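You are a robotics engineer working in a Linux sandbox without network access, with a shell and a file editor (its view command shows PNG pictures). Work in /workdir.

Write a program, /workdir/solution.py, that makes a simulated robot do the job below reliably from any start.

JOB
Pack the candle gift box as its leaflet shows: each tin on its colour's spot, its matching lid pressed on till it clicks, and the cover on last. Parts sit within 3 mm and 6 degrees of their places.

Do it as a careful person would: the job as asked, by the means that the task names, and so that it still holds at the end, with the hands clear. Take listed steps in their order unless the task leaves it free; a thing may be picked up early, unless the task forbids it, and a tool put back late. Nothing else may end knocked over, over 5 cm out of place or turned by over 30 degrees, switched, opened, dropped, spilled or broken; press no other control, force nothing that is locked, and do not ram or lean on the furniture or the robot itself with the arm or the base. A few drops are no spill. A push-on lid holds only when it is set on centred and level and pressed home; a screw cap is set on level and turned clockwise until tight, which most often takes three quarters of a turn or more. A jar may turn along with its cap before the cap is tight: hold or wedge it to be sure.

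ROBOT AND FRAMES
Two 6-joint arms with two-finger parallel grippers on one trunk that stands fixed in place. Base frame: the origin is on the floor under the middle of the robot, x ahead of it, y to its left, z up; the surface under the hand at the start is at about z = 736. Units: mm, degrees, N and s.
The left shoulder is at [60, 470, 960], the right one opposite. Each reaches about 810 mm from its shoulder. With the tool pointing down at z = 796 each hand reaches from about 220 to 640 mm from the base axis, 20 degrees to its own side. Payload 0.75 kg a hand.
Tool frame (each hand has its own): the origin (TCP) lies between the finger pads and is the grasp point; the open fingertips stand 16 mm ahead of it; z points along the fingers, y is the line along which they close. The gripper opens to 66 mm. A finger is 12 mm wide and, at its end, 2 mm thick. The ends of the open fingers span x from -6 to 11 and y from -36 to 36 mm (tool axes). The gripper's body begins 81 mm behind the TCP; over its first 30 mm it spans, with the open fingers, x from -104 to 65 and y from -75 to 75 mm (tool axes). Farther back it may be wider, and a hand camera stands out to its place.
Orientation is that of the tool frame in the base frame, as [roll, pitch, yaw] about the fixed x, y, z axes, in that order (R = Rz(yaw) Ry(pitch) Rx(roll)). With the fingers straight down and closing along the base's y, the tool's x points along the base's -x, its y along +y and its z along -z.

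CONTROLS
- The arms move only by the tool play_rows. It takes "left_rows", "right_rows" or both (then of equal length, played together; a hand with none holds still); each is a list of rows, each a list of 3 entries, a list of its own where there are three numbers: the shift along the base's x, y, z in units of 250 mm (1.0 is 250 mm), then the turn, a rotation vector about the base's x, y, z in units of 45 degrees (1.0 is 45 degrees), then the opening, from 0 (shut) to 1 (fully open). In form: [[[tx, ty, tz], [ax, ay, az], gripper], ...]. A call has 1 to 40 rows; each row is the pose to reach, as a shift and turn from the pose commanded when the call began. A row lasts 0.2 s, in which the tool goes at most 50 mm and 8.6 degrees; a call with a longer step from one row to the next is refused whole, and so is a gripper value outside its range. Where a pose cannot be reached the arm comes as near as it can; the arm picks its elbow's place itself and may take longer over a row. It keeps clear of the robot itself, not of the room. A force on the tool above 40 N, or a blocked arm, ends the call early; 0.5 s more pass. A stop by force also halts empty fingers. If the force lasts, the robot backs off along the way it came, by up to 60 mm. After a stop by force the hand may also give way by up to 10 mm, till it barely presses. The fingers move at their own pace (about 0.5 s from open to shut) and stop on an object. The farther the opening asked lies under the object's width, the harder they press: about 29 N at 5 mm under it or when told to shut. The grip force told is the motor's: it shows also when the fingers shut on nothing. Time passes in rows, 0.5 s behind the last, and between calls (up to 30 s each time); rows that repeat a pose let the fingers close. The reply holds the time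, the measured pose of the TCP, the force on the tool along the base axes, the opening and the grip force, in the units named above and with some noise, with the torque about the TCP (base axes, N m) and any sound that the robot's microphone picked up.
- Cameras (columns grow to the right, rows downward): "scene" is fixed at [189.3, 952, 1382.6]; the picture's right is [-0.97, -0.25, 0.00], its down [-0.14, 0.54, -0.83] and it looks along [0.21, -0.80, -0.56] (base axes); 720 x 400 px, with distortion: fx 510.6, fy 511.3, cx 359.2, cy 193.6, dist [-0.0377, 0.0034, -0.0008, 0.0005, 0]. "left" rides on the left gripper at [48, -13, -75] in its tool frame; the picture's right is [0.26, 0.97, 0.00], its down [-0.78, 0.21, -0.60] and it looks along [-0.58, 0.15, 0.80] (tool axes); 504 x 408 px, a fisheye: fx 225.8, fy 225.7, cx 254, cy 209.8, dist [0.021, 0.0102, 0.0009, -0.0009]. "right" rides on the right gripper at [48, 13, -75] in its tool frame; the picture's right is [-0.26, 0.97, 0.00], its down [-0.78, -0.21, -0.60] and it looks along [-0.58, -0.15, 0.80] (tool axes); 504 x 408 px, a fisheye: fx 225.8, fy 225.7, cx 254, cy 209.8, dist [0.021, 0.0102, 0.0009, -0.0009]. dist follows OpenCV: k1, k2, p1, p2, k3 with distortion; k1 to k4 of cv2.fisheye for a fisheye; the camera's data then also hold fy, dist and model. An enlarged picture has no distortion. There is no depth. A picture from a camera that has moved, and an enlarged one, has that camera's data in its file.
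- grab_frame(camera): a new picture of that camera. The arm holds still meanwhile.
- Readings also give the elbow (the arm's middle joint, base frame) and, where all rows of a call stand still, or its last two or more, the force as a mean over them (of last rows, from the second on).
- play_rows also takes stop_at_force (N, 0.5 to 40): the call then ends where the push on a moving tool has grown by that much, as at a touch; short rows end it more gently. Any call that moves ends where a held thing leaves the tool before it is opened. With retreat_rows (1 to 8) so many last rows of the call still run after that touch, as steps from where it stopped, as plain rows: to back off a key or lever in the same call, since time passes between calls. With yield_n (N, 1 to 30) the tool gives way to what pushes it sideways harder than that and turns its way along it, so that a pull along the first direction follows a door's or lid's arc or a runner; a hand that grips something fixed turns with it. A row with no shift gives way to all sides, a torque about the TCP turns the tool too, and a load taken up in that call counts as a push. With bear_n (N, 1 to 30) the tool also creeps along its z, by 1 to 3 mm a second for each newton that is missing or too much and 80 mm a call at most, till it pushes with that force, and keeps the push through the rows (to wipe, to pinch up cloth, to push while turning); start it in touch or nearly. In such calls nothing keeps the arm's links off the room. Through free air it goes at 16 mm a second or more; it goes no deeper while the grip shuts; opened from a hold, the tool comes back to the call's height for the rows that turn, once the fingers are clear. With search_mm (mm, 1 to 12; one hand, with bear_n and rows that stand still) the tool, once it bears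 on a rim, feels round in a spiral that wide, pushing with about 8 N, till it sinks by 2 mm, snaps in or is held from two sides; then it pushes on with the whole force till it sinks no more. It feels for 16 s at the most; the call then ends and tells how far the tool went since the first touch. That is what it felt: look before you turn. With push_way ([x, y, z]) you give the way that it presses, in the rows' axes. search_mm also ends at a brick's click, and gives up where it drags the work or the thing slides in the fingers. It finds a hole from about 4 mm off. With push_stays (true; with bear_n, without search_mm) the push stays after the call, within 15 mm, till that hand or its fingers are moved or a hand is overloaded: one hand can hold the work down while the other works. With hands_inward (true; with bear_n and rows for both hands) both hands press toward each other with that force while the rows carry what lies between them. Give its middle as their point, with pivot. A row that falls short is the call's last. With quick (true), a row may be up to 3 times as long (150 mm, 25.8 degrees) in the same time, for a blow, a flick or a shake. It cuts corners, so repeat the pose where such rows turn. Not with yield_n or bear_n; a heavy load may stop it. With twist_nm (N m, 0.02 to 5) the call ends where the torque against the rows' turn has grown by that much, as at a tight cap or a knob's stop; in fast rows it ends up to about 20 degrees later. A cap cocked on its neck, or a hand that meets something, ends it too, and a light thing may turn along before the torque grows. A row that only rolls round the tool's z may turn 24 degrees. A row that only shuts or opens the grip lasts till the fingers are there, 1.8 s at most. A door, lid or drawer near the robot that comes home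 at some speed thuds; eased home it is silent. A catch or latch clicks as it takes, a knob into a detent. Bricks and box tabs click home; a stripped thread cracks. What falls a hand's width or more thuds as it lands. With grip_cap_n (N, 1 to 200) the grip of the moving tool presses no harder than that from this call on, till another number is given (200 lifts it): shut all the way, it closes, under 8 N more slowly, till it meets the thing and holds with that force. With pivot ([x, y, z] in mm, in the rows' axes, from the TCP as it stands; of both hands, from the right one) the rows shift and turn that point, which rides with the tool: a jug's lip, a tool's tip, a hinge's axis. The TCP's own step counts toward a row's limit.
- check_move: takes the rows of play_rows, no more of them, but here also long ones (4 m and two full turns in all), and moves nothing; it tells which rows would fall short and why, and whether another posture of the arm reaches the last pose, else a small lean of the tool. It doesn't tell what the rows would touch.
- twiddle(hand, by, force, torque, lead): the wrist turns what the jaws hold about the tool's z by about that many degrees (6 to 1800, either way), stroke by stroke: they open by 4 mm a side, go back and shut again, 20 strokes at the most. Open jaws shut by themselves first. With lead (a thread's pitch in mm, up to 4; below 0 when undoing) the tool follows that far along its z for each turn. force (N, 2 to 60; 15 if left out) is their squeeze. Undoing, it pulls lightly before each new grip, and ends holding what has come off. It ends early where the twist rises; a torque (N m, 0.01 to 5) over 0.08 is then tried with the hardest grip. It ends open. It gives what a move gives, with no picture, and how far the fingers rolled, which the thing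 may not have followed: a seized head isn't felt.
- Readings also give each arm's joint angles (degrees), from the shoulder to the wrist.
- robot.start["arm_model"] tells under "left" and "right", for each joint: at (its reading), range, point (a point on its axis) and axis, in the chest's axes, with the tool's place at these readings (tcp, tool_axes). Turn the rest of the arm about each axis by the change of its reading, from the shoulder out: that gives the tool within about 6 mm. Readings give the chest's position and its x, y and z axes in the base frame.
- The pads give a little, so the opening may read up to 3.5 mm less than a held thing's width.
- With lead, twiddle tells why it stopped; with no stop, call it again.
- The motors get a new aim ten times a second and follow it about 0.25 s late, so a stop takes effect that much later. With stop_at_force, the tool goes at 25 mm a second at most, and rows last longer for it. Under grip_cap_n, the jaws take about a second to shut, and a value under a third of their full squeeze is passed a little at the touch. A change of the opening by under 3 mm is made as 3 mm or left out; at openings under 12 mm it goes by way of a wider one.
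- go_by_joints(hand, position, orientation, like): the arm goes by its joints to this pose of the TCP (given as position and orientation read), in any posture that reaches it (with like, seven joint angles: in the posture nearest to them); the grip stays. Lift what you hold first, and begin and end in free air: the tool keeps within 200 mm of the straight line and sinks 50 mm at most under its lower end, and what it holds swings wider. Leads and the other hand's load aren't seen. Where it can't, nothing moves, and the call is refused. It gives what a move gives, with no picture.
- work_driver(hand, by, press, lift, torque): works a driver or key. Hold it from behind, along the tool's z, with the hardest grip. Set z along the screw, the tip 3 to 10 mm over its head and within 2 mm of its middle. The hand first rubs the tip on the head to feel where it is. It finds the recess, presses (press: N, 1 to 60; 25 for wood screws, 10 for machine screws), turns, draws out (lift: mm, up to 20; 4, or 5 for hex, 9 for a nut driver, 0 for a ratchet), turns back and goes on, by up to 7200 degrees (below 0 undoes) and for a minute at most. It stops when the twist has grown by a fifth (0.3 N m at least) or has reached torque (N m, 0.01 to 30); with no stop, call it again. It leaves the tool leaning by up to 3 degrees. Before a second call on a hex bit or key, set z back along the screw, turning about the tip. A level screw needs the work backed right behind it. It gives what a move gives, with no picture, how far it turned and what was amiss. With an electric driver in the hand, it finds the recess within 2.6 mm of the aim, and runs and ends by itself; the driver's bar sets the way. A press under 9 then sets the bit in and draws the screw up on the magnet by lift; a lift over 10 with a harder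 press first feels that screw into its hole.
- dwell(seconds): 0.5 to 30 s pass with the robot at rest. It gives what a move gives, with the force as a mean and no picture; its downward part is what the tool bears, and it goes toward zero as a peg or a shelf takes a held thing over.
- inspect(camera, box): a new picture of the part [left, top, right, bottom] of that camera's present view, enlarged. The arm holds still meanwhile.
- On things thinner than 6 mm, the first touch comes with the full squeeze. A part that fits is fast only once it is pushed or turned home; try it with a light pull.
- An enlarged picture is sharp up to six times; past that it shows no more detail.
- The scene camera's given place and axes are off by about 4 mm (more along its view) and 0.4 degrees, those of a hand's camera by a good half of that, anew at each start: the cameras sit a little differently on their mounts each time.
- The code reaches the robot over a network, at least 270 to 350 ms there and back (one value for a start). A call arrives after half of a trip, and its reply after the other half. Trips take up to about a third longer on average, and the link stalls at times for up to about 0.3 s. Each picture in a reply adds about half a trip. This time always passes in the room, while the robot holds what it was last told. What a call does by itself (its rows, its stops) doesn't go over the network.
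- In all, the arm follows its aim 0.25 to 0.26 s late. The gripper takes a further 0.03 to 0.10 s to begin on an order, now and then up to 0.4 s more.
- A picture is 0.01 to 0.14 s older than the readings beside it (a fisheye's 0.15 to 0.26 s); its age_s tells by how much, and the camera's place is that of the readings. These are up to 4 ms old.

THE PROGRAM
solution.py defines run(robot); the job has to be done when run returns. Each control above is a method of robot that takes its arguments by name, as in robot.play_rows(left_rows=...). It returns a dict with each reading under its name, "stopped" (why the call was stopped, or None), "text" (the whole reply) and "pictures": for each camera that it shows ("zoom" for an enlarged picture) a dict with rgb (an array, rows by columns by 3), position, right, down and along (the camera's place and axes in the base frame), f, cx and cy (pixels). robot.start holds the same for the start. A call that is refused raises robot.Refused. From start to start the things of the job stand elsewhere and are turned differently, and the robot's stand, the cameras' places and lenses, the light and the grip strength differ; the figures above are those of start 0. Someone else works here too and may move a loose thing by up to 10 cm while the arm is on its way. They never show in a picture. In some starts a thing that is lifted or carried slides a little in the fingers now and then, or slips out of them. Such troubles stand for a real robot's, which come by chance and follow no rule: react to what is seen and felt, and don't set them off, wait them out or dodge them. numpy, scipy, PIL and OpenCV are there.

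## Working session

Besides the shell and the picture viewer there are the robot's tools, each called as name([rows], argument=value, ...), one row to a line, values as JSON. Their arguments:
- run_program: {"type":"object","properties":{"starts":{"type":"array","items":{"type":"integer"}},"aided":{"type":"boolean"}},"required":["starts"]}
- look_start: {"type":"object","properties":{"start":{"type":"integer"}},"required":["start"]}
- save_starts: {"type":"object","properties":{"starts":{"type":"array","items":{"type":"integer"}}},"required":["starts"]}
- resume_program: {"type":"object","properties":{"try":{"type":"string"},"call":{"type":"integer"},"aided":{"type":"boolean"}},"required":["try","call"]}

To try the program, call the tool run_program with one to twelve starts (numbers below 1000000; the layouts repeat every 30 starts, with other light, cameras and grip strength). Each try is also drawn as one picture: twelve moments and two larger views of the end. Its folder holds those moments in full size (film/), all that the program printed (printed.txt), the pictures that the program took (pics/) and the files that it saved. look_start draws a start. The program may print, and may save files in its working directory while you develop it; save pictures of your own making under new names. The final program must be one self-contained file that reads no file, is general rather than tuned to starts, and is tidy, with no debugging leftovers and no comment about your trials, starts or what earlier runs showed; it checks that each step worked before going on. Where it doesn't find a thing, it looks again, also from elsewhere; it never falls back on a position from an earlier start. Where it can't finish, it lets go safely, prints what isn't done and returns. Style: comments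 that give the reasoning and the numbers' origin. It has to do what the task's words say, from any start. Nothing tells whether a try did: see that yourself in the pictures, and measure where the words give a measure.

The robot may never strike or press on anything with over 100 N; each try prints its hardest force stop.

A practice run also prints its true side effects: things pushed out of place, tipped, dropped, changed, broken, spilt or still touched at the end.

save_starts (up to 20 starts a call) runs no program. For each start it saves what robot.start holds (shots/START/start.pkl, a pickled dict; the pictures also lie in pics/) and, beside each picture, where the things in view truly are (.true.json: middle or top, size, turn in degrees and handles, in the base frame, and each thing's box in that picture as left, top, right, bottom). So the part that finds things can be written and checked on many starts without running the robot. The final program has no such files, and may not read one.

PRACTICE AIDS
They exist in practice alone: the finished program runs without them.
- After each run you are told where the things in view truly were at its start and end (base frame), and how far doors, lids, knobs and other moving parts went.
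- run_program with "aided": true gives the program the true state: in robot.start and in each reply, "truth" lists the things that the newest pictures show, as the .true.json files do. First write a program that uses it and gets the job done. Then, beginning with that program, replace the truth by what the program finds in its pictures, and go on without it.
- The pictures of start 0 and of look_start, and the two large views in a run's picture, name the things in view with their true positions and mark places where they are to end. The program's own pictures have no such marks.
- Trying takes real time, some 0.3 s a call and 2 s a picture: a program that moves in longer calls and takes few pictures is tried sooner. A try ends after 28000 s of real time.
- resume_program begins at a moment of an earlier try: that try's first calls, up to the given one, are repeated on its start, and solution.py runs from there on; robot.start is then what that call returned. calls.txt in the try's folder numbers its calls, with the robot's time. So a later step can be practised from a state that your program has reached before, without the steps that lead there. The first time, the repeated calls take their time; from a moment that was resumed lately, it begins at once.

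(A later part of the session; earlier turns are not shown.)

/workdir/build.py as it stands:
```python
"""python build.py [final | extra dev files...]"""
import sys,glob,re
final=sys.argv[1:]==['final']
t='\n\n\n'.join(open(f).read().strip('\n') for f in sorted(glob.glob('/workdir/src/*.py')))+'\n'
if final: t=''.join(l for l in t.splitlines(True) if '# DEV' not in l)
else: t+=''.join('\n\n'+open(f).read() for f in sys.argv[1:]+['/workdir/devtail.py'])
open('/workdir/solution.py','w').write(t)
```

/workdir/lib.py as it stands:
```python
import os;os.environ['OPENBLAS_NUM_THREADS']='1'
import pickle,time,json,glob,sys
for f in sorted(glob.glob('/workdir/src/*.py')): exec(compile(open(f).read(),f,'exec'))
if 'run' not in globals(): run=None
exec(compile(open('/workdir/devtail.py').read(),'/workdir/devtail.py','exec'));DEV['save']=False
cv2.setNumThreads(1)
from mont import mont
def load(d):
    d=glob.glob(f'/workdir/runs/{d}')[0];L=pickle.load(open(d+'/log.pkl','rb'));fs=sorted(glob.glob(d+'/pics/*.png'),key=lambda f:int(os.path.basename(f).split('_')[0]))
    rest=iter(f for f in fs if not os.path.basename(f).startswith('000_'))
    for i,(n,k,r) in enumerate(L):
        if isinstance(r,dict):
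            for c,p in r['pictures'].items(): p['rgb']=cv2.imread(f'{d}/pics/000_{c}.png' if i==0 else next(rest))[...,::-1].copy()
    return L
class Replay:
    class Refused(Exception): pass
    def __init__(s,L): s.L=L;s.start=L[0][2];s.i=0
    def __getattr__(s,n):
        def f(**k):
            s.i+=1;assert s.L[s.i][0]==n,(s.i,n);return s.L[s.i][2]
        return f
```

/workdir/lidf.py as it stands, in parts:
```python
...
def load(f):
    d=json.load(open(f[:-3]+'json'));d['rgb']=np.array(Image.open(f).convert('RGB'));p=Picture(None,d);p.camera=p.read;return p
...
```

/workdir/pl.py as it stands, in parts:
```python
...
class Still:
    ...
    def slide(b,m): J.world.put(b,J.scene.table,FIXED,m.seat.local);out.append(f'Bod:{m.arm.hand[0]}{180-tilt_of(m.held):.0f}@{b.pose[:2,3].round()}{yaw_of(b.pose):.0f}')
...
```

run_program(starts=[518719,604921,349923,157144,779076,621488,947121,988945,397355,813300,817490,440398], aided=true)

```text
start 518719: the program ran to its end; ended at 1581 s after 810 calls; force stops 0; side effects: none; picture: runs/053_start518719/film.png
truly, at the start (base frame, mm): teal gift box middle [500.0, 192.0, 752.0], turned -90.0 degrees; long divider middle [374.0, 394.0, 754.0], turned -100.0 degrees; short divider middle [339.0, 401.0, 754.0], turned -100.0 degrees; short divider middle [304.0, 407.0, 754.0], turned -100.0 degrees; purple candle tin middle [575.0, -90.0, 756.0], turned -134.0 degrees; pink candle tin middle [402.0, -174.0, 756.0], turned -113.0 degrees; yellow candle tin middle [585.0, -172.0, 756.0], turned -94.0 degrees; green candle tin middle [486.0, -90.0, 756.0], turned -79.0 degrees; blue candle tin middle [487.0, 15.0, 756.0], turned -43.0 degrees; orange candle tin middle [486.0,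 -174.0, 756.0], turned -45.0 degrees; long matchbox middle [370.0, 185.0, 756.0], turned -81.0 degrees; teal box cover middle [497.0, 424.0, 764.0], turned -90.0 degrees; purple tin lid middle [314.0, 3.0, 742.0], turned -94.0 degrees; pink tin lid middle [402.0, -95.0, 742.0], turned -88.0 degrees; yellow tin lid middle [304.0, -183.0, 742.0], turned -94.0 degrees; green tin lid middle [341.0, 83.0, 742.0], turned -80.0 degrees
truly, at the end (base frame, mm): teal gift box middle [501.0, 194.0, 752.0], turned -90.0 degrees; teal box cover middle [501.0, 194.0, 779.0], turned -90.0 degrees; red tip plug middle [303.0, -404.0, 746.0], turned -90.0 degrees; brass wing nut middle [288.0, -542.0, 746.0], turned -78.0 degrees; divider rack middle [336.0, 401.0, 742.0], turned -100.0 degrees; mould tube middle [302.0, -325.0, 770.0], turned -90.0 degrees; red tip plug middle [381.0, -404.0, 746.0], turned -90.0 degrees; blue candle middle [270.0, 640.0, 795.0], turned -90.0 degrees; yellow candle middle [316.0, 640.0, 795.0], turned -90.0 degrees; red candle middle [224.0, 639.0, 795.0], turned -90.0 degrees; mould tube middle [380.0, -325.0, 770.0], turned -90.0 degrees; green candle middle [178.0, 639.0, 795.0], turned -90.0 degrees; mould stand middle [379.0, -612.0, 792.0], turned -90.0 degrees; red tip plug middle [459.0, -403.0, 746.0], turned -90.0 degrees; mould tube middle [458.0, -324.0, 770.0], turned -90.0 degrees; candle rack middle [271.0, 668.0, 745.0], turned -90.0 degrees
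The gift box is packed.
TRUE 16 [('blue lid', (239.3, 0)), ('matchbox', (1.4, 0)), ('pink lid', (1.3, 0))] tilt 0
{'BLOCKED': 1, 'CENTRE': 2, 'FIND': 4, 'REFIT': 2, 'DRAW': 0}

start 604921: the program ran to its end; ended at 1405 s after 742 calls; force stops 0; side effects: none; picture: runs/053_start604921/film.png
truly, at the start (base frame, mm): teal gift box middle [499.0, 121.0, 756.0], turned -93.0 degrees; long divider middle [406.0, 379.0, 758.0], turned -98.0 degrees; short divider middle [370.0, 384.0, 758.0], turned -98.0 degrees; short divider middle [334.0, 389.0, 758.0], turned -98.0 degrees; purple candle tin middle [618.0, -133.0, 760.0], turned -146.0 degrees; pink candle tin middle [396.0, -206.0, 760.0], turned -116.0 degrees; yellow candle tin middle [616.0, -227.0, 760.0], turned -92.0 degrees; green candle tin middle [505.0, -126.0, 760.0], turned -81.0 degrees; blue candle tin middle [509.0, -44.0, 760.0], turned -63.0 degrees; orange candle tin middle [485.0, -218.0, 760.0], turned -51.0 degrees; long matchbox middle [383.0, 191.0, 760.0], turned -68.0 degrees; teal box cover middle [514.0, 376.0, 768.0], turned -92.0 degrees; purple tin lid middle [304.0, -20.0, 746.0], turned -100.0 degrees; pink tin lid middle [401.0, -112.0, 746.0], turned -90.0 degrees; yellow tin lid middle [305.0, -188.0, 746.0], turned -97.0 degrees; green tin lid middle [386.0, 69.0, 746.0], turned -101.0 degrees
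truly, at the end (base frame, mm): teal gift box middle [500.0, 119.0, 756.0], turned -93.0 degrees; teal box cover middle [501.0, 118.0, 783.0], turned -92.0 degrees; red tip plug middle [284.0, -429.0, 750.0], turned -93.0 degrees; mould tube middle [288.0, -351.0, 774.0], turned -93.0 degrees; red tip plug middle [361.0, -433.0, 750.0], turned -93.0 degrees; yellow candle middle [357.0, 612.0, 799.0], turned -93.0 degrees; mould tube middle [365.0, -355.0, 774.0], turned -93.0 degrees; brass wing nut middle [261.0, -567.0, 750.0], turned -81.0 degrees; divider rack middle [370.0, 385.0, 746.0], turned -97.0 degrees; red tip plug middle [439.0, -437.0, 750.0], turned -93.0 degrees; mould tube middle [443.0, -359.0, 774.0], turned -93.0 degrees; mould stand middle [348.0, -641.0, 796.0], turned -93.0 degrees; red tip plug middle [517.0, -441.0, 750.0], turned -93.0 degrees; mould tube middle [521.0, -363.0, 774.0], turned -93.0 degrees; pouring plate middle [473.0, -647.0, 756.0], turned -93.0 degrees; plate rest middle [473.0, -647.0, 745.0], turned -93.0 degrees
The gift box is packed.
TRUE 15 [('orange tin', (1.4, 0)), ('cover', (1.4, 0)), ('purple tin', (1.3, 0))] tilt 0
{'BLOCKED': 0, 'CENTRE': 0, 'FIND': 1, 'REFIT': 3, 'DRAW': 0}

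start 349923: the program ran to its end; ended at 1758 s after 893 calls; force stops 0; side effects: none; picture: runs/053_start349923/film.png
truly, at the start (base frame, mm): teal gift box middle [522.0, 144.0, 755.0], turned -100.0 degrees; long divider middle [479.0, 384.0, 758.0], turned -96.0 degrees; short divider middle [443.0, 387.0, 758.0], turned -96.0 degrees; short divider middle [407.0, 391.0, 758.0], turned -96.0 degrees; purple candle tin middle [614.0, -130.0, 760.0], turned -136.0 degrees; pink candle tin middle [438.0, -197.0, 760.0], turned -119.0 degrees; yellow candle tin middle [683.0, -220.0, 760.0], turned -92.0 degrees; green candle tin middle [530.0, -122.0, 760.0], turned -85.0 degrees; blue candle tin middle [533.0, -41.0, 760.0], turned -69.0 degrees; orange candle tin middle [522.0, -205.0, 760.0], turned -51.0 degrees; long matchbox middle [382.0, 212.0, 760.0], turned -78.0 degrees; teal box cover middle [593.0, 391.0, 767.0], turned -95.0 degrees; purple tin lid middle [378.0, -15.0, 746.0], turned -86.0 degrees; pink tin lid middle [441.0, -120.0, 746.0], turned -98.0 degrees; yellow tin lid middle [343.0, -194.0, 746.0], turned -88.0 degrees; green tin lid middle [391.0, 67.0, 746.0], turned -103.0 degrees
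truly, at the end (base frame, mm): teal gift box middle [522.0, 145.0, 755.0], turned -101.0 degrees; teal box cover middle [524.0, 145.0, 782.0], turned -101.0 degrees; red tip plug middle [315.0, -415.0, 750.0], turned -96.0 degrees; mould tube middle [323.0, -336.0, 774.0], turned -96.0 degrees; brass wing nut middle [286.0, -551.0, 749.0], turned -84.0 degrees; green candle middle [301.0, 636.0, 799.0], turned -96.0 degrees; red tip plug middle [392.0, -423.0, 750.0], turned -96.0 degrees; red candle middle [347.0, 631.0, 799.0], turned -96.0 degrees; mould tube middle [400.0, -344.0, 774.0], turned -96.0 degrees; blue candle middle [393.0, 626.0, 799.0], turned -96.0 degrees; yellow candle middle [438.0, 622.0, 799.0], turned -96.0 degrees; divider rack middle [439.0, 388.0, 745.0], turned -96.0 degrees; red tip plug middle [470.0, -430.0, 750.0], turned -96.0 degrees; mould stand middle [369.0, -629.0, 795.0], turned -96.0 degrees; mould tube middle [478.0, -352.0, 774.0], turned -96.0 degrees; candle rack middle [396.0, 654.0, 749.0], turned -96.0 degrees
Setback: stopped in row 6 (right hand): the held thing left the tool
Setback: stopped in row 7 (right hand): the held thing left the tool
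The gift box is packed.
TRUE 15 [('pink tin', (2.3, 0)), ('yellow tin', (2.3, 0)), ('pink lid', (2.3, 0))] tilt 0
{'BLOCKED': 1, 'CENTRE': 1, 'FIND': 3, 'REFIT': 6, 'DRAW': 0}

start 157144: the program ran to its end; ended at 1204 s after 635 calls; force stops 0; side effects: none; picture: runs/053_start157144/film.png
truly, at the start (base frame, mm): teal gift box middle [442.0, 198.0, 751.0], turned -102.0 degrees; long divider middle [331.0, 451.0, 754.0], turned -87.0 degrees; short divider middle [295.0, 449.0, 754.0], turned -87.0 degrees; short divider middle [259.0, 447.0, 754.0], turned -87.0 degrees; purple candle tin middle [567.0, -62.0, 755.0], turned -128.0 degrees; pink candle tin middle [402.0, -152.0, 755.0], turned -111.0 degrees; yellow candle tin middle [596.0, -144.0, 755.0], turned -88.0 degrees; green candle tin middle [483.0, -65.0, 755.0], turned -77.0 degrees; blue candle tin middle [504.0, 24.0, 755.0], turned -57.0 degrees; orange candle tin middle [517.0, -153.0, 755.0], turned -39.0 degrees; long matchbox middle [310.0, 264.0, 756.0], turned -100.0 degrees; teal box cover middle [478.0, 448.0, 763.0], turned -90.0 degrees; purple tin lid middle [301.0, 19.0, 742.0], turned -106.0 degrees; pink tin lid middle [396.0, -64.0, 742.0], turned -93.0 degrees; yellow tin lid middle [303.0, -145.0, 742.0], turned -81.0 degrees; green tin lid middle [291.0, 109.0, 742.0], turned -100.0 degrees
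truly, at the end (base frame, mm): teal gift box middle [443.0, 197.0, 751.0], turned -102.0 degrees; teal box cover middle [443.0, 198.0, 778.0], turned -102.0 degrees; brass wing nut middle [299.0, -522.0, 745.0], turned -76.0 degrees; divider rack middle [294.0, 449.0, 741.0], turned -87.0 degrees; red tip plug middle [309.0, -384.0, 746.0], turned -88.0 degrees; red tip plug middle [387.0, -381.0, 746.0], turned -88.0 degrees; mould tube middle [306.0, -305.0, 770.0], turned -88.0 degrees; yellow candle middle [292.0, 660.0, 795.0], turned -88.0 degrees; mould stand middle [391.0, -589.0, 791.0], turned -88.0 degrees; blue candle middle [246.0, 658.0, 795.0], turned -88.0 degrees; mould tube middle [384.0, -302.0, 770.0], turned -88.0 degrees; red candle middle [200.0, 657.0, 795.0], turned -88.0 degrees; red tip plug middle [465.0, -378.0, 746.0], turned -88.0 degrees; green candle middle [154.0, 655.0, 795.0], turned -88.0 degrees; mould tube middle [462.0, -299.0, 770.0], turned -88.0 degrees; candle rack middle [246.0, 686.0, 745.0], turned -88.0 degrees
The gift box is packed.
TRUE 16 [('blue lid', (199.2, 0)), ('green tin', (1.8, 0)), ('pink tin', (1.5, 0))] tilt 0
{'BLOCKED': 0, 'CENTRE': 0, 'FIND': 5, 'REFIT': 3, 'DRAW': 0}

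start 779076: the program ran to its end; ended at 1585 s after 788 calls; force stops 0; side effects: none; picture: runs/053_start779076/film.png
truly, at the start (base frame, mm): teal gift box middle [501.0, 179.0, 750.0], turned -93.0 degrees; long divider middle [457.0, 413.0, 752.0], turned -85.0 degrees; short divider middle [421.0, 410.0, 752.0], turned -85.0 degrees; short divider middle [386.0, 407.0, 752.0], turned -85.0 degrees; purple candle tin middle [624.0, -78.0, 754.0], turned -131.0 degrees; pink candle tin middle [453.0, -150.0, 754.0], turned -111.0 degrees; yellow candle tin middle [719.0, -163.0, 754.0], turned -134.0 degrees; green candle tin middle [540.0, -76.0, 754.0], turned -80.0 degrees; blue candle tin middle [537.0, 4.0, 754.0], turned -69.0 degrees; orange candle tin middle [538.0, -160.0, 754.0], turned -46.0 degrees; long matchbox middle [384.0, 224.0, 754.0], turned -100.0 degrees; teal box cover middle [566.0, 438.0, 762.0], turned -91.0 degrees; purple tin lid middle [369.0, 13.0, 740.0], turned -70.0 degrees; pink tin lid middle [456.0, -69.0, 740.0], turned -98.0 degrees; yellow tin lid middle [350.0, -161.0, 740.0], turned -96.0 degrees; green tin lid middle [385.0, 94.0, 740.0], turned -90.0 degrees
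truly, at the end (base frame, mm): teal gift box middle [501.0, 178.0, 750.0], turned -93.0 degrees; teal box cover middle [501.0, 176.0, 777.0], turned -93.0 degrees; brass wing nut middle [330.0, -522.0, 744.0], turned -79.0 degrees; red tip plug middle [348.0, -385.0, 744.0], turned -91.0 degrees; mould tube middle [350.0, -306.0, 768.0], turned -91.0 degrees; red candle middle [299.0, 661.0, 793.0], turned -91.0 degrees; green candle middle [253.0, 662.0, 793.0], turned -91.0 degrees; red tip plug middle [426.0, -386.0, 744.0], turned -91.0 degrees; blue candle middle [345.0, 660.0, 793.0], turned -91.0 degrees; divider rack middle [422.0, 410.0, 740.0], turned -85.0 degrees; mould stand middle [419.0, -594.0, 790.0], turned -91.0 degrees; yellow candle middle [391.0, 659.0, 793.0], turned -91.0 degrees; mould tube middle [428.0, -307.0, 768.0], turned -91.0 degrees; red tip plug middle [504.0, -388.0, 744.0], turned -91.0 degrees; candle rack middle [346.0, 688.0, 743.0], turned -91.0 degrees; mould tube middle [506.0, -309.0, 768.0], turned -91.0 degrees
Setback: stopped in row 5 (left hand): the held thing left the tool
Setback: stopped in row 8 (right hand): the held thing left the tool
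The gift box is packed.
TRUE 15 [('cover', (2.0, 0)), ('purple lid', (1.5, 0)), ('pink lid', (1.4, 0))] tilt 0
{'BLOCKED': 1, 'CENTRE': 0, 'FIND': 6, 'REFIT': 3, 'DRAW': 0}

start 621488: the program ran to its end; ended at 1265 s after 671 calls; force stops 0; side effects: none; picture: runs/053_start621488/film.png
truly, at the start (base frame, mm): teal gift box middle [440.0, 208.0, 766.0], turned -84.0 degrees; long divider middle [351.0, 431.0, 769.0], turned -93.0 degrees; short divider middle [315.0, 432.0, 769.0], turned -93.0 degrees; short divider middle [279.0, 434.0, 769.0], turned -93.0 degrees; purple candle tin middle [591.0, -32.0, 770.0], turned -128.0 degrees; pink candle tin middle [412.0, -134.0, 770.0], turned -108.0 degrees; yellow candle tin middle [606.0, -129.0, 770.0], turned -96.0 degrees; green candle tin middle [488.0, -43.0, 770.0], turned -74.0 degrees; blue candle tin middle [482.0, 46.0, 770.0], turned -46.0 degrees; orange candle tin middle [496.0, -127.0, 770.0], turned -40.0 degrees; long matchbox middle [330.0, 220.0, 771.0], turned -81.0 degrees; teal box cover middle [460.0, 470.0, 778.0], turned -85.0 degrees; purple tin lid middle [315.0, 38.0, 757.0], turned -81.0 degrees; pink tin lid middle [399.0, -52.0, 757.0], turned -80.0 degrees; yellow tin lid middle [324.0, -132.0, 757.0], turned -91.0 degrees; green tin lid middle [322.0, 112.0, 757.0], turned -89.0 degrees
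truly, at the end (base frame, mm): teal gift box middle [439.0, 208.0, 766.0], turned -84.0 degrees; teal box cover middle [439.0, 208.0, 793.0], turned -83.0 degrees; brass wing nut middle [328.0, -510.0, 760.0], turned -73.0 degrees; divider rack middle [312.0, 432.0, 756.0], turned -92.0 degrees; red tip plug middle [331.0, -371.0, 761.0], turned -85.0 degrees; mould tube middle [324.0, -292.0, 785.0], turned -85.0 degrees; red tip plug middle [408.0, -364.0, 761.0], turned -85.0 degrees; mould stand middle [423.0, -572.0, 806.0], turned -85.0 degrees; mould tube middle [402.0, -285.0, 785.0], turned -85.0 degrees; red tip plug middle [486.0, -358.0, 761.0], turned -85.0 degrees; mould tube middle [479.0, -279.0, 785.0], turned -85.0 degrees; pouring plate middle [548.0, -561.0, 766.0], turned -85.0 degrees; plate rest middle [548.0, -561.0, 756.0], turned -85.0 degrees; red tip plug middle [564.0, -351.0, 761.0], turned -85.0 degrees; mould tube middle [557.0, -272.0, 785.0], turned -85.0 degrees; gift box leaflet middle [664.0, 245.0, 882.0], turned -84.0 degrees
Setback: stopped in row 4 (left hand): the held thing left the tool
Setback: the green lid is not where it was
The gift box is packed.
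TRUE 15 [('green tin', (2.1, 0)), ('green lid', (1.9, 0)), ('orange tin', (1.8, 0))] tilt 0
{'BLOCKED': 0, 'CENTRE': 0, 'FIND': 4, 'REFIT': 1, 'DRAW': 0}

start 947121: the program ran to its end; ended at 1507 s after 737 calls; force stops 0; side effects: none; picture: runs/053_start947121/film.png
truly, at the start (base frame, mm): teal gift box middle [532.0, 138.0, 765.0], turned -97.0 degrees; long divider middle [465.0, 402.0, 767.0], turned -85.0 degrees; short divider middle [429.0, 399.0, 767.0], turned -85.0 degrees; short divider middle [393.0, 395.0, 767.0], turned -85.0 degrees; purple candle tin middle [643.0, -121.0, 769.0], turned -137.0 degrees; pink candle tin middle [429.0, -189.0, 769.0], turned -122.0 degrees; yellow candle tin middle [605.0, -199.0, 769.0], turned -97.0 degrees; green candle tin middle [553.0, -117.0, 769.0], turned -86.0 degrees; blue candle tin middle [538.0, -33.0, 769.0], turned -62.0 degrees; orange candle tin middle [515.0, -204.0, 769.0], turned -48.0 degrees; long matchbox middle [384.0, 211.0, 769.0], turned -65.0 degrees; teal box cover middle [583.0, 399.0, 777.0], turned -95.0 degrees; purple tin lid middle [372.0, -19.0, 755.0], turned -102.0 degrees; pink tin lid middle [437.0, -106.0, 755.0], turned -92.0 degrees; yellow tin lid middle [352.0, -182.0, 755.0], turned -95.0 degrees; green tin lid middle [404.0, 92.0, 755.0], turned -86.0 degrees
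truly, at the end (base frame, mm): teal gift box middle [531.0, 138.0, 765.0], turned -97.0 degrees; teal box cover middle [531.0, 138.0, 792.0], turned -96.0 degrees; red tip plug middle [316.0, -409.0, 760.0], turned -95.0 degrees; brass wing nut middle [290.0, -545.0, 759.0], turned -83.0 degrees; mould tube middle [323.0, -330.0, 783.0], turned -95.0 degrees; red tip plug middle [394.0, -416.0, 760.0], turned -95.0 degrees; red candle middle [330.0, 637.0, 808.0], turned -95.0 degrees; green candle middle [284.0, 641.0, 808.0], turned -95.0 degrees; mould tube middle [400.0, -337.0, 783.0], turned -95.0 degrees; blue candle middle [376.0, 633.0, 808.0], turned -95.0 degrees; divider rack middle [427.0, 399.0, 755.0], turned -84.0 degrees; yellow candle middle [422.0, 630.0, 808.0], turned -95.0 degrees; mould stand middle [374.0, -623.0, 805.0], turned -95.0 degrees; red tip plug middle [472.0, -422.0, 760.0], turned -95.0 degrees; mould tube middle [478.0, -343.0, 783.0], turned -95.0 degrees; candle rack middle [379.0, 661.0, 758.0], turned -95.0 degrees
Setback: stopped in row 5 (right hand): the held thing left the tool
The gift box is packed.
TRUE 15 [('pink lid', (1.2, 0)), ('yellow lid', (1.1, 0)), ('purple lid', (1.0, 0))] tilt 0
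{'BLOCKED': 0, 'CENTRE': 0, 'FIND': 5, 'REFIT': 15, 'DRAW': 0}

start 988945: the program ran to its end; ended at 1222 s after 657 calls; force stops 0; side effects: none; picture: runs/053_start988945/film.png
truly, at the start (base frame, mm): teal gift box middle [479.0, 143.0, 755.0], turned -83.0 degrees; long divider middle [391.0, 392.0, 757.0], turned -87.0 degrees; short divider middle [355.0, 390.0, 757.0], turned -87.0 degrees; short divider middle [319.0, 388.0, 757.0], turned -87.0 degrees; purple candle tin middle [564.0, -128.0, 759.0], turned -128.0 degrees; pink candle tin middle [375.0, -186.0, 759.0], turned -108.0 degrees; yellow candle tin middle [663.0, -146.0, 759.0], turned -88.0 degrees; green candle tin middle [475.0, -119.0, 759.0], turned -83.0 degrees; blue candle tin middle [499.0, -33.0, 759.0], turned -51.0 degrees; orange candle tin middle [468.0, -202.0, 759.0], turned -46.0 degrees; long matchbox middle [351.0, 209.0, 759.0], turned -85.0 degrees; teal box cover middle [512.0, 391.0, 767.0], turned -90.0 degrees; purple tin lid middle [306.0, -26.0, 745.0], turned -109.0 degrees; pink tin lid middle [394.0, -104.0, 745.0], turned -101.0 degrees; yellow tin lid middle [282.0, -184.0, 745.0], turned -97.0 degrees; green tin lid middle [321.0, 73.0, 745.0], turned -97.0 degrees
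truly, at the end (base frame, mm): teal gift box middle [480.0, 141.0, 755.0], turned -83.0 degrees; teal box cover middle [480.0, 141.0, 782.0], turned -83.0 degrees; red tip plug middle [269.0, -419.0, 749.0], turned -94.0 degrees; red tip plug middle [347.0, -424.0, 749.0], turned -94.0 degrees; mould tube middle [275.0, -340.0, 773.0], turned -94.0 degrees; brass wing nut middle [245.0, -555.0, 749.0], turned -82.0 degrees; mould tube middle [353.0, -345.0, 773.0], turned -94.0 degrees; red candle middle [269.0, 628.0, 798.0], turned -94.0 degrees; divider rack middle [354.0, 390.0, 745.0], turned -86.0 degrees; green candle middle [223.0, 631.0, 798.0], turned -94.0 degrees; red tip plug middle [425.0, -429.0, 749.0], turned -94.0 degrees; mould tube middle [431.0, -351.0, 773.0], turned -94.0 degrees; mould stand middle [330.0, -631.0, 795.0], turned -94.0 degrees; candle rack middle [318.0, 652.0, 748.0], turned -94.0 degrees; red tip plug middle [503.0, -435.0, 749.0], turned -94.0 degrees; brass candle cup middle [227.0, 687.0, 759.0], turned -94.0 degrees
The gift box is packed.
TRUE 15 [('purple tin', (2.2, 0)), ('purple lid', (2.2, 0)), ('short divider0', (1.4, 0))] tilt 0
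{'BLOCKED': 1, 'CENTRE': 0, 'FIND': 2, 'REFIT': 3, 'DRAW': 0}

start 397355: the program ran to its end; ended at 1750 s after 903 calls; force stops 0; side effects: none; picture: runs/053_start397355/film.png
truly, at the start (base frame, mm): teal gift box middle [539.0, 166.0, 756.0], turned -89.0 degrees; long divider middle [403.0, 417.0, 759.0], turned -88.0 degrees; short divider middle [367.0, 415.0, 759.0], turned -88.0 degrees; short divider middle [331.0, 413.0, 759.0], turned -88.0 degrees; purple candle tin middle [619.0, -80.0, 761.0], turned -130.0 degrees; pink candle tin middle [434.0, -167.0, 761.0], turned -112.0 degrees; yellow candle tin middle [626.0, -171.0, 761.0], turned -81.0 degrees; green candle tin middle [520.0, -86.0, 761.0], turned -80.0 degrees; blue candle tin middle [519.0, -6.0, 761.0], turned -65.0 degrees; orange candle tin middle [523.0, -175.0, 761.0], turned -43.0 degrees; long matchbox middle [373.0, 210.0, 761.0], turned -88.0 degrees; teal box cover middle [519.0, 414.0, 768.0], turned -95.0 degrees; purple tin lid middle [332.0, -9.0, 747.0], turned -87.0 degrees; pink tin lid middle [434.0, -81.0, 747.0], turned -87.0 degrees; yellow tin lid middle [341.0, -171.0, 747.0], turned -95.0 degrees; green tin lid middle [349.0, 84.0, 747.0], turned -61.0 degrees
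truly, at the end (base frame, mm): teal gift box middle [540.0, 165.0, 756.0], turned -89.0 degrees; teal box cover middle [539.0, 164.0, 784.0], turned -89.0 degrees; brass wing nut middle [316.0, -535.0, 751.0], turned -79.0 degrees; divider rack middle [364.0, 415.0, 746.0], turned -87.0 degrees; red tip plug middle [332.0, -397.0, 751.0], turned -91.0 degrees; mould tube middle [333.0, -318.0, 775.0], turned -91.0 degrees; red tip plug middle [410.0, -398.0, 751.0], turned -91.0 degrees; mould tube middle [411.0, -319.0, 775.0], turned -91.0 degrees; mould stand middle [405.0, -606.0, 797.0], turned -91.0 degrees; red tip plug middle [488.0, -399.0, 751.0], turned -91.0 degrees; mould tube middle [489.0, -320.0, 775.0], turned -91.0 degrees; pouring plate middle [530.0, -607.0, 756.0], turned -91.0 degrees; plate rest middle [530.0, -607.0, 746.0], turned -91.0 degrees; red tip plug middle [566.0, -400.0, 751.0], turned -91.0 degrees; mould tube middle [567.0, -321.0, 775.0], turned -91.0 degrees; mould leaflet middle [709.0, -609.0, 873.0], turned -91.0 degrees
Setback: stopped in row 4 (left hand): the held thing left the tool
Setback: stopped in row 6 (right hand): the held thing left the tool
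Setback: stopped in row 7 (right hand): the held thing left the tool
The gift box is packed.
TRUE 15 [('yellow tin', (2.0, 0)), ('yellow lid', (2.0, 0)), ('orange tin', (1.6, 0))] tilt 0
{'BLOCKED': 1, 'CENTRE': 3, 'FIND': 4, 'REFIT': 5, 'DRAW': 0}

start 813300: the program ran to its end; ended at 1570 s after 790 calls; force stops 0; side effects: none; picture: runs/053_start813300/film.png
truly, at the start (base frame, mm): teal gift box middle [539.0, 181.0, 758.0], turned -95.0 degrees; long divider middle [421.0, 411.0, 760.0], turned -88.0 degrees; short divider middle [385.0, 410.0, 760.0], turned -88.0 degrees; short divider middle [349.0, 408.0, 760.0], turned -88.0 degrees; purple candle tin middle [611.0, -94.0, 762.0], turned -132.0 degrees; pink candle tin middle [437.0, -169.0, 762.0], turned -105.0 degrees; yellow candle tin middle [617.0, -186.0, 762.0], turned -102.0 degrees; green candle tin middle [514.0, -87.0, 762.0], turned -93.0 degrees; blue candle tin middle [572.0, -10.0, 762.0], turned -75.0 degrees; orange candle tin middle [523.0, -174.0, 762.0], turned -47.0 degrees; long matchbox middle [369.0, 190.0, 762.0], turned -94.0 degrees; teal box cover middle [564.0, 423.0, 770.0], turned -92.0 degrees; purple tin lid middle [356.0, -8.0, 748.0], turned -87.0 degrees; pink tin lid middle [431.0, -72.0, 748.0], turned -94.0 degrees; yellow tin lid middle [359.0, -168.0, 748.0], turned -85.0 degrees; green tin lid middle [383.0, 85.0, 748.0], turned -95.0 degrees
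truly, at the end (base frame, mm): teal gift box middle [538.0, 181.0, 758.0], turned -95.0 degrees; teal box cover middle [538.0, 180.0, 785.0], turned -94.0 degrees; brass wing nut middle [308.0, -532.0, 752.0], turned -80.0 degrees; red tip plug middle [329.0, -395.0, 752.0], turned -92.0 degrees; divider rack middle [380.0, 410.0, 748.0], turned -87.0 degrees; mould tube middle [332.0, -316.0, 776.0], turned -92.0 degrees; red tip plug middle [407.0, -398.0, 752.0], turned -92.0 degrees; red candle middle [301.0, 651.0, 801.0], turned -92.0 degrees; blue candle middle [347.0, 649.0, 801.0], turned -92.0 degrees; green candle middle [255.0, 653.0, 801.0], turned -92.0 degrees; mould tube middle [410.0, -319.0, 776.0], turned -92.0 degrees; yellow candle middle [393.0, 647.0, 801.0], turned -92.0 degrees; mould stand middle [395.0, -606.0, 798.0], turned -92.0 degrees; red tip plug middle [484.0, -402.0, 752.0], turned -92.0 degrees; mould tube middle [488.0, -323.0, 776.0], turned -92.0 degrees; candle rack middle [350.0, 677.0, 751.0], turned -92.0 degrees
Setback: the blue tin is not where it was
The gift box is packed.
TRUE 15 [('matchbox', (1.6, 0)), ('short divider1', (1.5, 0)), ('green tin', (1.4, 0))] tilt 0
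{'BLOCKED': 0, 'CENTRE': 1, 'FIND': 8, 'REFIT': 2, 'DRAW': 0}

start 817490: the program ran to its end; ended at 193 s after 81 calls; force stops 0; side effects: none; picture: runs/053_start817490/film.png
truly, at the start (base frame, mm): teal gift box middle [680.0, -358.0, 757.0], turned -135.0 degrees; long divider middle [777.0, -84.0, 760.0], turned -136.0 degrees; short divider middle [752.0, -58.0, 760.0], turned -136.0 degrees; short divider middle [727.0, -32.0, 760.0], turned -136.0 degrees; purple candle tin middle [584.0, -606.0, 762.0], turned -173.0 degrees; pink candle tin middle [395.0, -554.0, 762.0], turned -153.0 degrees; yellow candle tin middle [535.0, -672.0, 762.0], turned -140.0 degrees; green candle tin middle [522.0, -549.0, 762.0], turned -122.0 degrees; blue candle tin middle [602.0, -509.0, 762.0], turned -111.0 degrees; orange candle tin middle [465.0, -611.0, 762.0], turned -88.0 degrees; long matchbox middle [640.0, -211.0, 762.0], turned -154.0 degrees; teal box cover middle [863.0, -181.0, 769.0], turned -125.0 degrees; purple tin lid middle [446.0, -381.0, 748.0], turned -140.0 degrees; pink tin lid middle [466.0, -495.0, 748.0], turned -138.0 degrees; yellow tin lid middle [332.0, -483.0, 748.0], turned -124.0 degrees; green tin lid middle [536.0, -270.0, 748.0], turned -135.0 degrees
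truly, at the end (base frame, mm): teal gift box middle [680.0, -358.0, 757.0], turned -135.0 degrees; long divider middle [777.0, -84.0, 760.0], turned -136.0 degrees; short divider middle [752.0, -58.0, 760.0], turned -136.0 degrees; short divider middle [727.0, -32.0, 760.0], turned -136.0 degrees; purple candle tin middle [584.0, -606.0, 762.0], turned -173.0 degrees; pink candle tin middle [395.0, -554.0, 762.0], turned -153.0 degrees; yellow candle tin middle [535.0, -672.0, 762.0], turned -140.0 degrees; green candle tin middle [522.0, -549.0, 762.0], turned -122.0 degrees; blue candle tin middle [602.0, -509.0, 762.0], turned -111.0 degrees; orange candle tin middle [465.0, -611.0, 762.0], turned -88.0 degrees; long matchbox middle [640.0, -211.0, 762.0], turned -154.0 degrees; teal box cover middle [863.0, -181.0, 769.0], turned -125.0 degrees; purple tin lid middle [446.0, -381.0, 748.0], turned -140.0 degrees; pink tin lid middle [466.0, -495.0, 748.0], turned -138.0 degrees; yellow tin lid middle [332.0, -483.0, 748.0], turned -124.0 degrees; green tin lid middle [536.0, -270.0, 748.0], turned -135.0 degrees
Setback: no arm can bring the long divider to its place
Setback: no arm can bring the long divider to its place
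Setback: no arm can bring the long divider to its place
Setback: no arm can bring the long divider to its place
Setback: no arm can bring the long divider to its place
Setback: no arm can bring the long divider to its place
Setback: no arm can bring the long divider to its place
Setback: no arm can bring the long divider to its place
Setback: no arm can bring the long divider to its place
Setback: no arm can bring the long divider to its place
Setback: no arm can bring the long divider to its place
Setback: no arm can bring the long divider to its place
Not done: long divider, first short divider, second short divider, orange tin, blue tin, green tin, yellow tin, pink tin, purple tin, orange lid, blue lid, green lid, yellow lid, pink lid, purple lid, matchbox, cover
TRUE 13 [('pink tin', (365.7, 0)), ('yellow lid', (345.0, 0)), ('purple tin', (326.5, 0))] tilt 0
{'BLOCKED': 0, 'CENTRE': 0, 'FIND': 14, 'REFIT': 3, 'DRAW': 0}

start 440398: the program ran to its end; ended at 1477 s after 768 calls; force stops 0; side effects: none; picture: runs/053_start440398/film.png
truly, at the start (base frame, mm): teal gift box middle [474.0, 126.0, 761.0], turned -99.0 degrees; long divider middle [386.0, 376.0, 763.0], turned -80.0 degrees; short divider middle [350.0, 370.0, 763.0], turned -80.0 degrees; short divider middle [315.0, 364.0, 763.0], turned -80.0 degrees; purple candle tin middle [572.0, -134.0, 765.0], turned -138.0 degrees; pink candle tin middle [375.0, -202.0, 765.0], turned -117.0 degrees; yellow candle tin middle [667.0, -163.0, 765.0], turned -113.0 degrees; green candle tin middle [458.0, -123.0, 765.0], turned -87.0 degrees; blue candle tin middle [488.0, -42.0, 765.0], turned -65.0 degrees; orange candle tin middle [459.0, -208.0, 765.0], turned -49.0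 degrees; long matchbox middle [318.0, 182.0, 765.0], turned -83.0 degrees; teal box cover middle [522.0, 361.0, 773.0], turned -94.0 degrees; purple tin lid middle [306.0, -19.0, 751.0], turned -91.0 degrees; pink tin lid middle [371.0, -106.0, 751.0], turned -93.0 degrees; yellow tin lid middle [265.0, -190.0, 751.0], turned -95.0 degrees; green tin lid middle [303.0, 71.0, 751.0], turned -103.0 degrees
truly, at the end (base frame, mm): teal gift box middle [475.0, 126.0, 761.0], turned -99.0 degrees; teal box cover middle [474.0, 125.0, 788.0], turned -98.0 degrees; red tip plug middle [337.0, -429.0, 755.0], turned -94.0 degrees; red tip plug middle [259.0, -424.0, 755.0], turned -94.0 degrees; mould tube middle [342.0, -350.0, 779.0], turned -94.0 degrees; mould tube middle [264.0, -345.0, 779.0], turned -94.0 degrees; brass wing nut middle [235.0, -561.0, 755.0], turned -82.0 degrees; red tip plug middle [415.0, -434.0, 755.0], turned -94.0 degrees; mould tube middle [420.0, -355.0, 779.0], turned -94.0 degrees; divider rack middle [348.0, 371.0, 751.0], turned -80.0 degrees; mould stand middle [320.0, -636.0, 801.0], turned -94.0 degrees; red tip plug middle [492.0, -439.0, 755.0], turned -94.0 degrees; mould tube middle [498.0, -361.0, 779.0], turned -94.0 degrees; pouring plate middle [445.0, -645.0, 761.0], turned -94.0 degrees; plate rest middle [445.0, -645.0, 750.0], turned -94.0 degrees; mould leaflet middle [623.0, -657.0, 877.0], turned -94.0 degrees
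Setback: stopped in row 6 (left hand): the held thing left the tool
Setback: the pink tin is not where it was
The gift box is packed.
TRUE 15 [('yellow lid', (2.2, 0)), ('matchbox', (2.1, 0)), ('green lid', (2.1, 0))] tilt 0
{'BLOCKED': 1, 'CENTRE': 2, 'FIND': 7, 'REFIT': 4, 'DRAW': 0}
```

```bash
cd /workdir && python build.py final; cat pre.py; python pre.py 053
```

```text
"""montage of the last look at the contents; prints its call number"""
import sys,glob,os,re,cv2,numpy as np
T=[]
for d in sorted(glob.glob(f'runs/{sys.argv[1]}_*')):
    C=[l.split() for l in open(d+'/calls.txt') if l[0].isdigit()];P=[(int(c[0]),c[3][0]) for c in C if c[3] in('grab_frame','inspect')]
    fs=sorted((f for f in glob.glob(d+'/pics/*.png') if not os.path.basename(f).startswith('000_')),key=lambda f:int(os.path.basename(f).split('_')[0]))
    if len(P)<100: continue
    assert len(fs)==len(P),(len(fs),len(P));k=list(re.finditer('ig{5,}',''.join(p[1] for p in P)))[-1].end()-3
    print(os.path.basename(d),P[k][0],end='; ');im=cv2.imread(fs[k])[60:320,70:430];cv2.putText(im,d.split('start')[1],(4,20),0,.7,(0,0,255),2);T.append(im)
T+=[T[0]*0]*(-len(T)%4);cv2.imwrite('tmp/v.png',np.vstack([np.hstack(T[i:i+4]) for i in range(0,len(T),4)]))
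053_start157144 607; 053_start349923 858; 053_start397355 870; 053_start440398 736; 053_start518719 780; 053_start604921 703; 053_start621488 643; 053_start779076 749; 053_start813300 757; 053_start947121 697; 053_start988945 629; 
```

View /workdir/tmp/v.png

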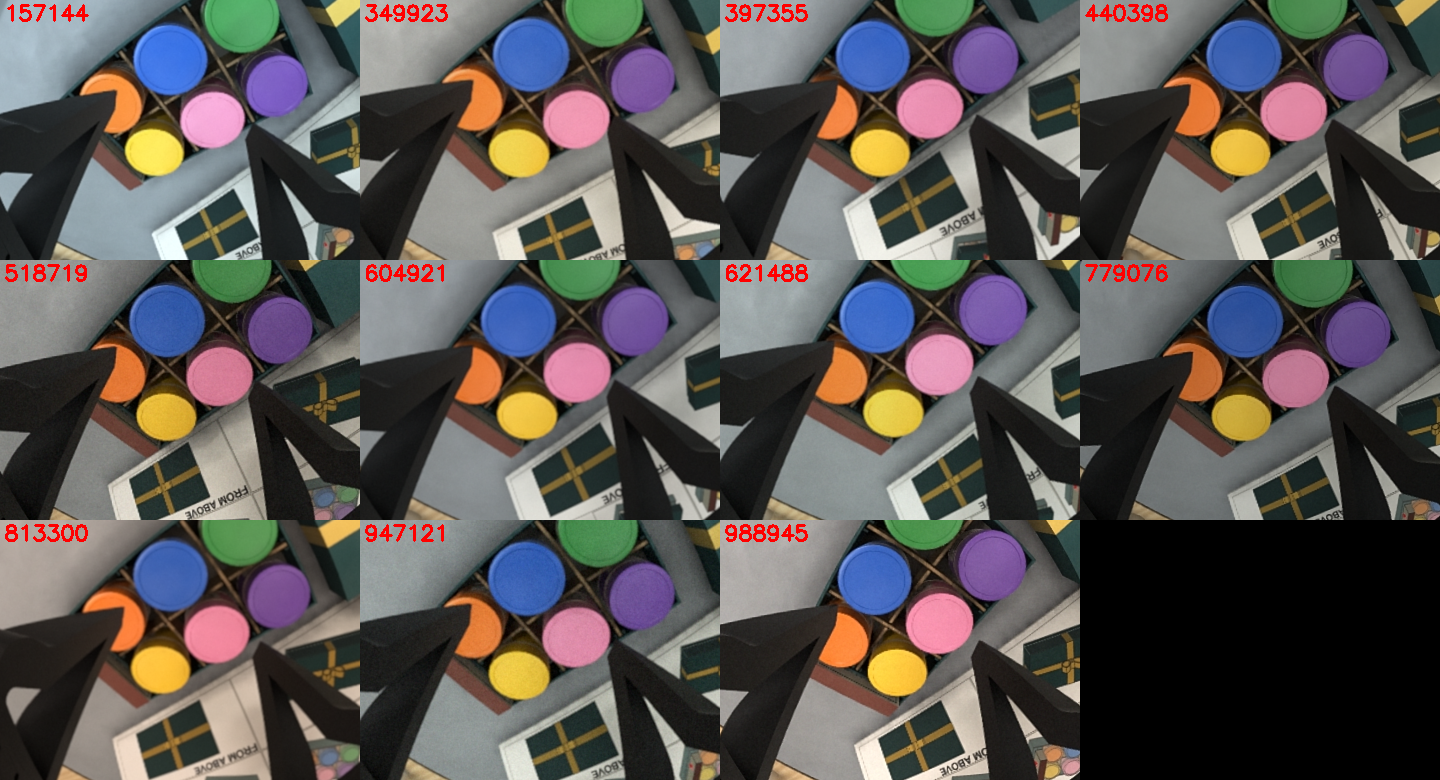

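```bash
cd /workdir && cat > st3.py <<'E'
import glob,json,pickle,numpy as np
rows=[];n={}
for d in glob.glob('shots/*'):
    s=int(d.split('/')[1]);T={}
    for f in glob.glob(d+'/pics/*.true.json')+glob.glob(d+'/*.true.json'):
        j=json.load(open(f))
        for t in (j if isinstance(j,list) else j.get('things',[])): T[t['name']]=t
    n.setdefault(s%30,[]).append(s)
    b,c=T.get('teal gift box'),T.get('teal box cover')
    if b and abs(b['yaw']+90)>25:
        sh=np.array([60,-470*np.sign(-b['yaw']-90)]);D=lambda t:t and round(np.linalg.norm(t['centre'][:2]-sh))
        rows.append((s%30,s,b['yaw'],'box',D(b),'cover',D(c),c and round(np.linalg.norm(c['centre'][:2]-sh*(1,-1))),'long',D(T.get('long divider'))))
for r in sorted(rows): print(*r)
print({k:len(v) for k,v in sorted(n.items())})
E
python st3.py
```

```text
10 70 -130.0 box 509 cover 726 994 long 675
10 100 -130.0 box 522 cover 759 839 long 738
10 130 -130.0 box 509 cover 726 994 long 675
10 220 -130.0 box 509 cover 726 994 long 675
10 670 -130.0 box 509 cover 726 994 long 675
10 3040 -130.0 box 509 cover 726 994 long 675
10 3070 -130.0 box 509 cover 726 994 long 675
10 3100 -130.0 box 509 cover 726 994 long 675
10 3190 -130.0 box 650 cover 863 1090 long 807
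10 3220 -130.0 box 650 cover 863 1090 long 807
10 3250 -130.0 box 509 cover 726 994 long 675
19 109 -45.0 box 437 cover 539 1477 long 427
20 50 -135.0 box 630 cover 853 1034 long 814
20 80 -135.0 box 630 cover 854 1033 long 815
20 3290 -135.0 box 630 cover 854 1033 long 815
{0: 8, 1: 8, 2: 8, 3: 8, 4: 8, 5: 8, 6: 8, 7: 8, 8: 8, 9: 8, 10: 27, 11: 8, 12: 16, 13: 8, 14: 8, 15: 8, 16: 8, 17: 11, 18: 8, 19: 8, 20: 18, 21: 8, 22: 8, 23: 8, 24: 8, 25: 8, 26: 8, 27: 8, 28: 8, 29: 8}
```

```bash
cd /workdir
cat pl3.py; sed -n 1,25p pl.py
```

```text
"""offline: routes, watchers and survey views"""
from pl import *
def one(a):
    DEV['save']=True;J=setup(*a);out=[];bad=[];P=J.planner;W=set();lifts=[]
    def go(arm):
        def f(*goals,**k):
            q,start=arm.q,arm.pose
            for goal in goals:
                for T in arm.line(start,goal,40):
                    q0=q;q=arm.angles_for(T,q)
                    if q is None:
                        print(a[0],arm.hand,[f.name for f in traceback.extract_stack()[-4:-1]],'from',arm.pose[:3,3].round(),degrees(arm.q).round(),'goals',[g[:3,3].round() for g in goals],'qg',np.round(degrees(x if (x:=arm.angles_for(goals[-1])) is not None else 0)),'at',T[:3,3].round(),degrees(q0).round(),round(arm.stretch(T)),'off',degrees(arm.offsets).round(),flush=True)
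                        raise Trouble('cannot reach')
                start=goal
            lifts.append(max(g[2,3] for g in goals)-max(arm.pose[2,3],goals[-1][2,3]));arm.q=q
        return f
    for arm in J.arms.values(): arm.go=go(arm)
    J.scene.look=lambda a:None;J.contents_in_order=lambda:[J.glance(J.scene.box.pose[:3,3],t) or bad.append('noglance') for t in(25,-25)]
    nv=[]
    for arm in J.arms.values():
        V=P.varied_views(arm,J.spots((-110,-30)),7);nv.append(len(V))
        for v in V:
            try: J.travel(arm,v)
            except Trouble as e: bad.append('survey '+str(e))
        J.park(arm)
    def take(body,move):
        arm=move.arm;T=P.stance(arm,body,move.held,body.pose,move.grip.gap)[1];J.make_way(arm,T[:3,3]);J.travel(arm,raised(T,45));arm.go(T)
        if body is not J.scene.box: J.world.put(body,arm.tool,FIXED,move.held);arm.held=body;arm.gap=move.grip.width
    def set_down(arm,seat,carry=True):
        b=arm.held;T=P.stance(arm,b,b.local,seat.pose,arm.gap+LET_GO,MARGINS+NO_MARGIN)[1];arm.go(raised(arm.pose,25))
        watched=J.scene.box in seat.parent.lineage() and b.kind!='tin';w=watched and J.post_watcher(arm,seat)
        if not w: J.make_way(arm,seat.pose[:3,3])
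        J.travel(arm,raised(T,seat.mouth+22))
        if watched:
            w=w or J.post_watcher(arm,seat);W.add((round(norm((w.pose-seat.pose)[:2,3]),-1),round(w.pose[2,3]-J.scene.table.local[2,3],-1)) if w else b.name)
        arm.go(T);J.world.put(b,seat.parent,seat.play,seat.local);arm.held=None;arm.gap=66;arm.go(raised(T,28))
    def press(arm,lid): arm.clicked=True
    def slide(b,m): take(b,m);m.arm.go(m.seat.pose@inv(b.pose)@m.arm.pose);J.world.put(b,J.scene.table,FIXED,m.seat.local);m.arm.go(raised(m.arm.pose,40))
    J.slide,J.take,J.set_down,J.press=slide,take,set_down,press
    for i in range(45):
        if not J.to_do(): break
        try: J.advance()
        except Trouble as e:
            b=J.current;bad.append(b.name+': '+str(e));J.world.put(b,J.seats[b].parent,FIXED,J.seats[b].local)
            for arm in J.arms.values(): arm.held=None;arm.q=arm.angles_for(J.perch(arm))
            if b.kind=='lid': J.scene.closed(b.parent,b)
    return a[0],nv,bad,W,round(max(lifts))
if __name__=='__main__':
    with mp.Pool(2) as P:
        for r in P.imap(one,eval(sys.argv[1])): print(*r,flush=True)
"""offline planner test on the true layouts, with random arm errors"""
from lib import *
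import multiprocessing as mp
class Still:
    class Refused(Exception): pass
    def __init__(s,st): s.start=st
def setup(n,seed=0,shift=0):
    J=Job(Still(pickle.load(open(f'/workdir/shots/{n}/start.pkl','rb'))));S=J.scene;W=J.world;rg=np.random.default_rng([n,seed])
    tr={}
    for f in glob.glob(f'/workdir/shots/{n}/pics/*.true.json'):
        x=json.load(open(f));x=x['things'] if isinstance(x,dict) else x
        for t in x: tr[tname(t['name']).replace('divider rack','rack')]=t
    f=f'/workdir/tmp/lay{n}.pkl'
    if not os.path.exists(f):
        for h,a in J.arms.items(): S.digest(S.take(a,J.robot.start['pictures'][h]))
        kn=[b for b in S.lids.values() if b.known and b.name in tr];e=np.mean([tr[b.name]['centre'][:2]-b.pose[:2,3] for b in kn],0)
        pickle.dump({b.name:dict(centre=b.pose[:2,3]+e) for b in S.lids.values() if b.known},open(f,'wb'));return setup(n,seed,shift)
    tr={**pickle.load(open(f,'rb')),**tr};l=tr['long divider'];tr['rack']=dict(centre=apply(flat(*l['centre'],l['yaw']),(0,-36,0)),yaw=l['yaw'])
    B=flat(0,0,0,tr['box']['yaw']);tr.setdefault('blue lid',dict(centre=np.array(tr['pink lid']['centre'][:2])+apply(B,(-85,5,0))[:2]));tr.setdefault('orange lid',dict(centre=(np.array(tr['purple lid']['centre'][:2])+tr['yellow lid']['centre'][:2])/2))
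    v,u=np.linalg.eigh(W.cov);W.shift(u@(np.sqrt(np.maximum(v,0))*rg.normal(size=len(v))))
    S.table.local=flat(0,0,tr['box']['foot_top_z'][0]+rg.normal()*3);d=rg.normal(size=2)*shift
    for b in S.things:
        if b.name in tr and b.kind!='divider':
            t=tr[b.name];W.put(b,S.table,standing(b),flat(*(t['centre'][:2]+d),0,0 if b.colour else t['yaw']))
    W.put(S.leaflet,S.table,FIXED,flat(*S.box.local[:3,3],tr['mould tube']['yaw'] if 'mould tube' in tr else np.mean([tr[k]['yaw'] for k in('box','cover','rack','cover','rack')]))@flat(0,105,0,0))
```

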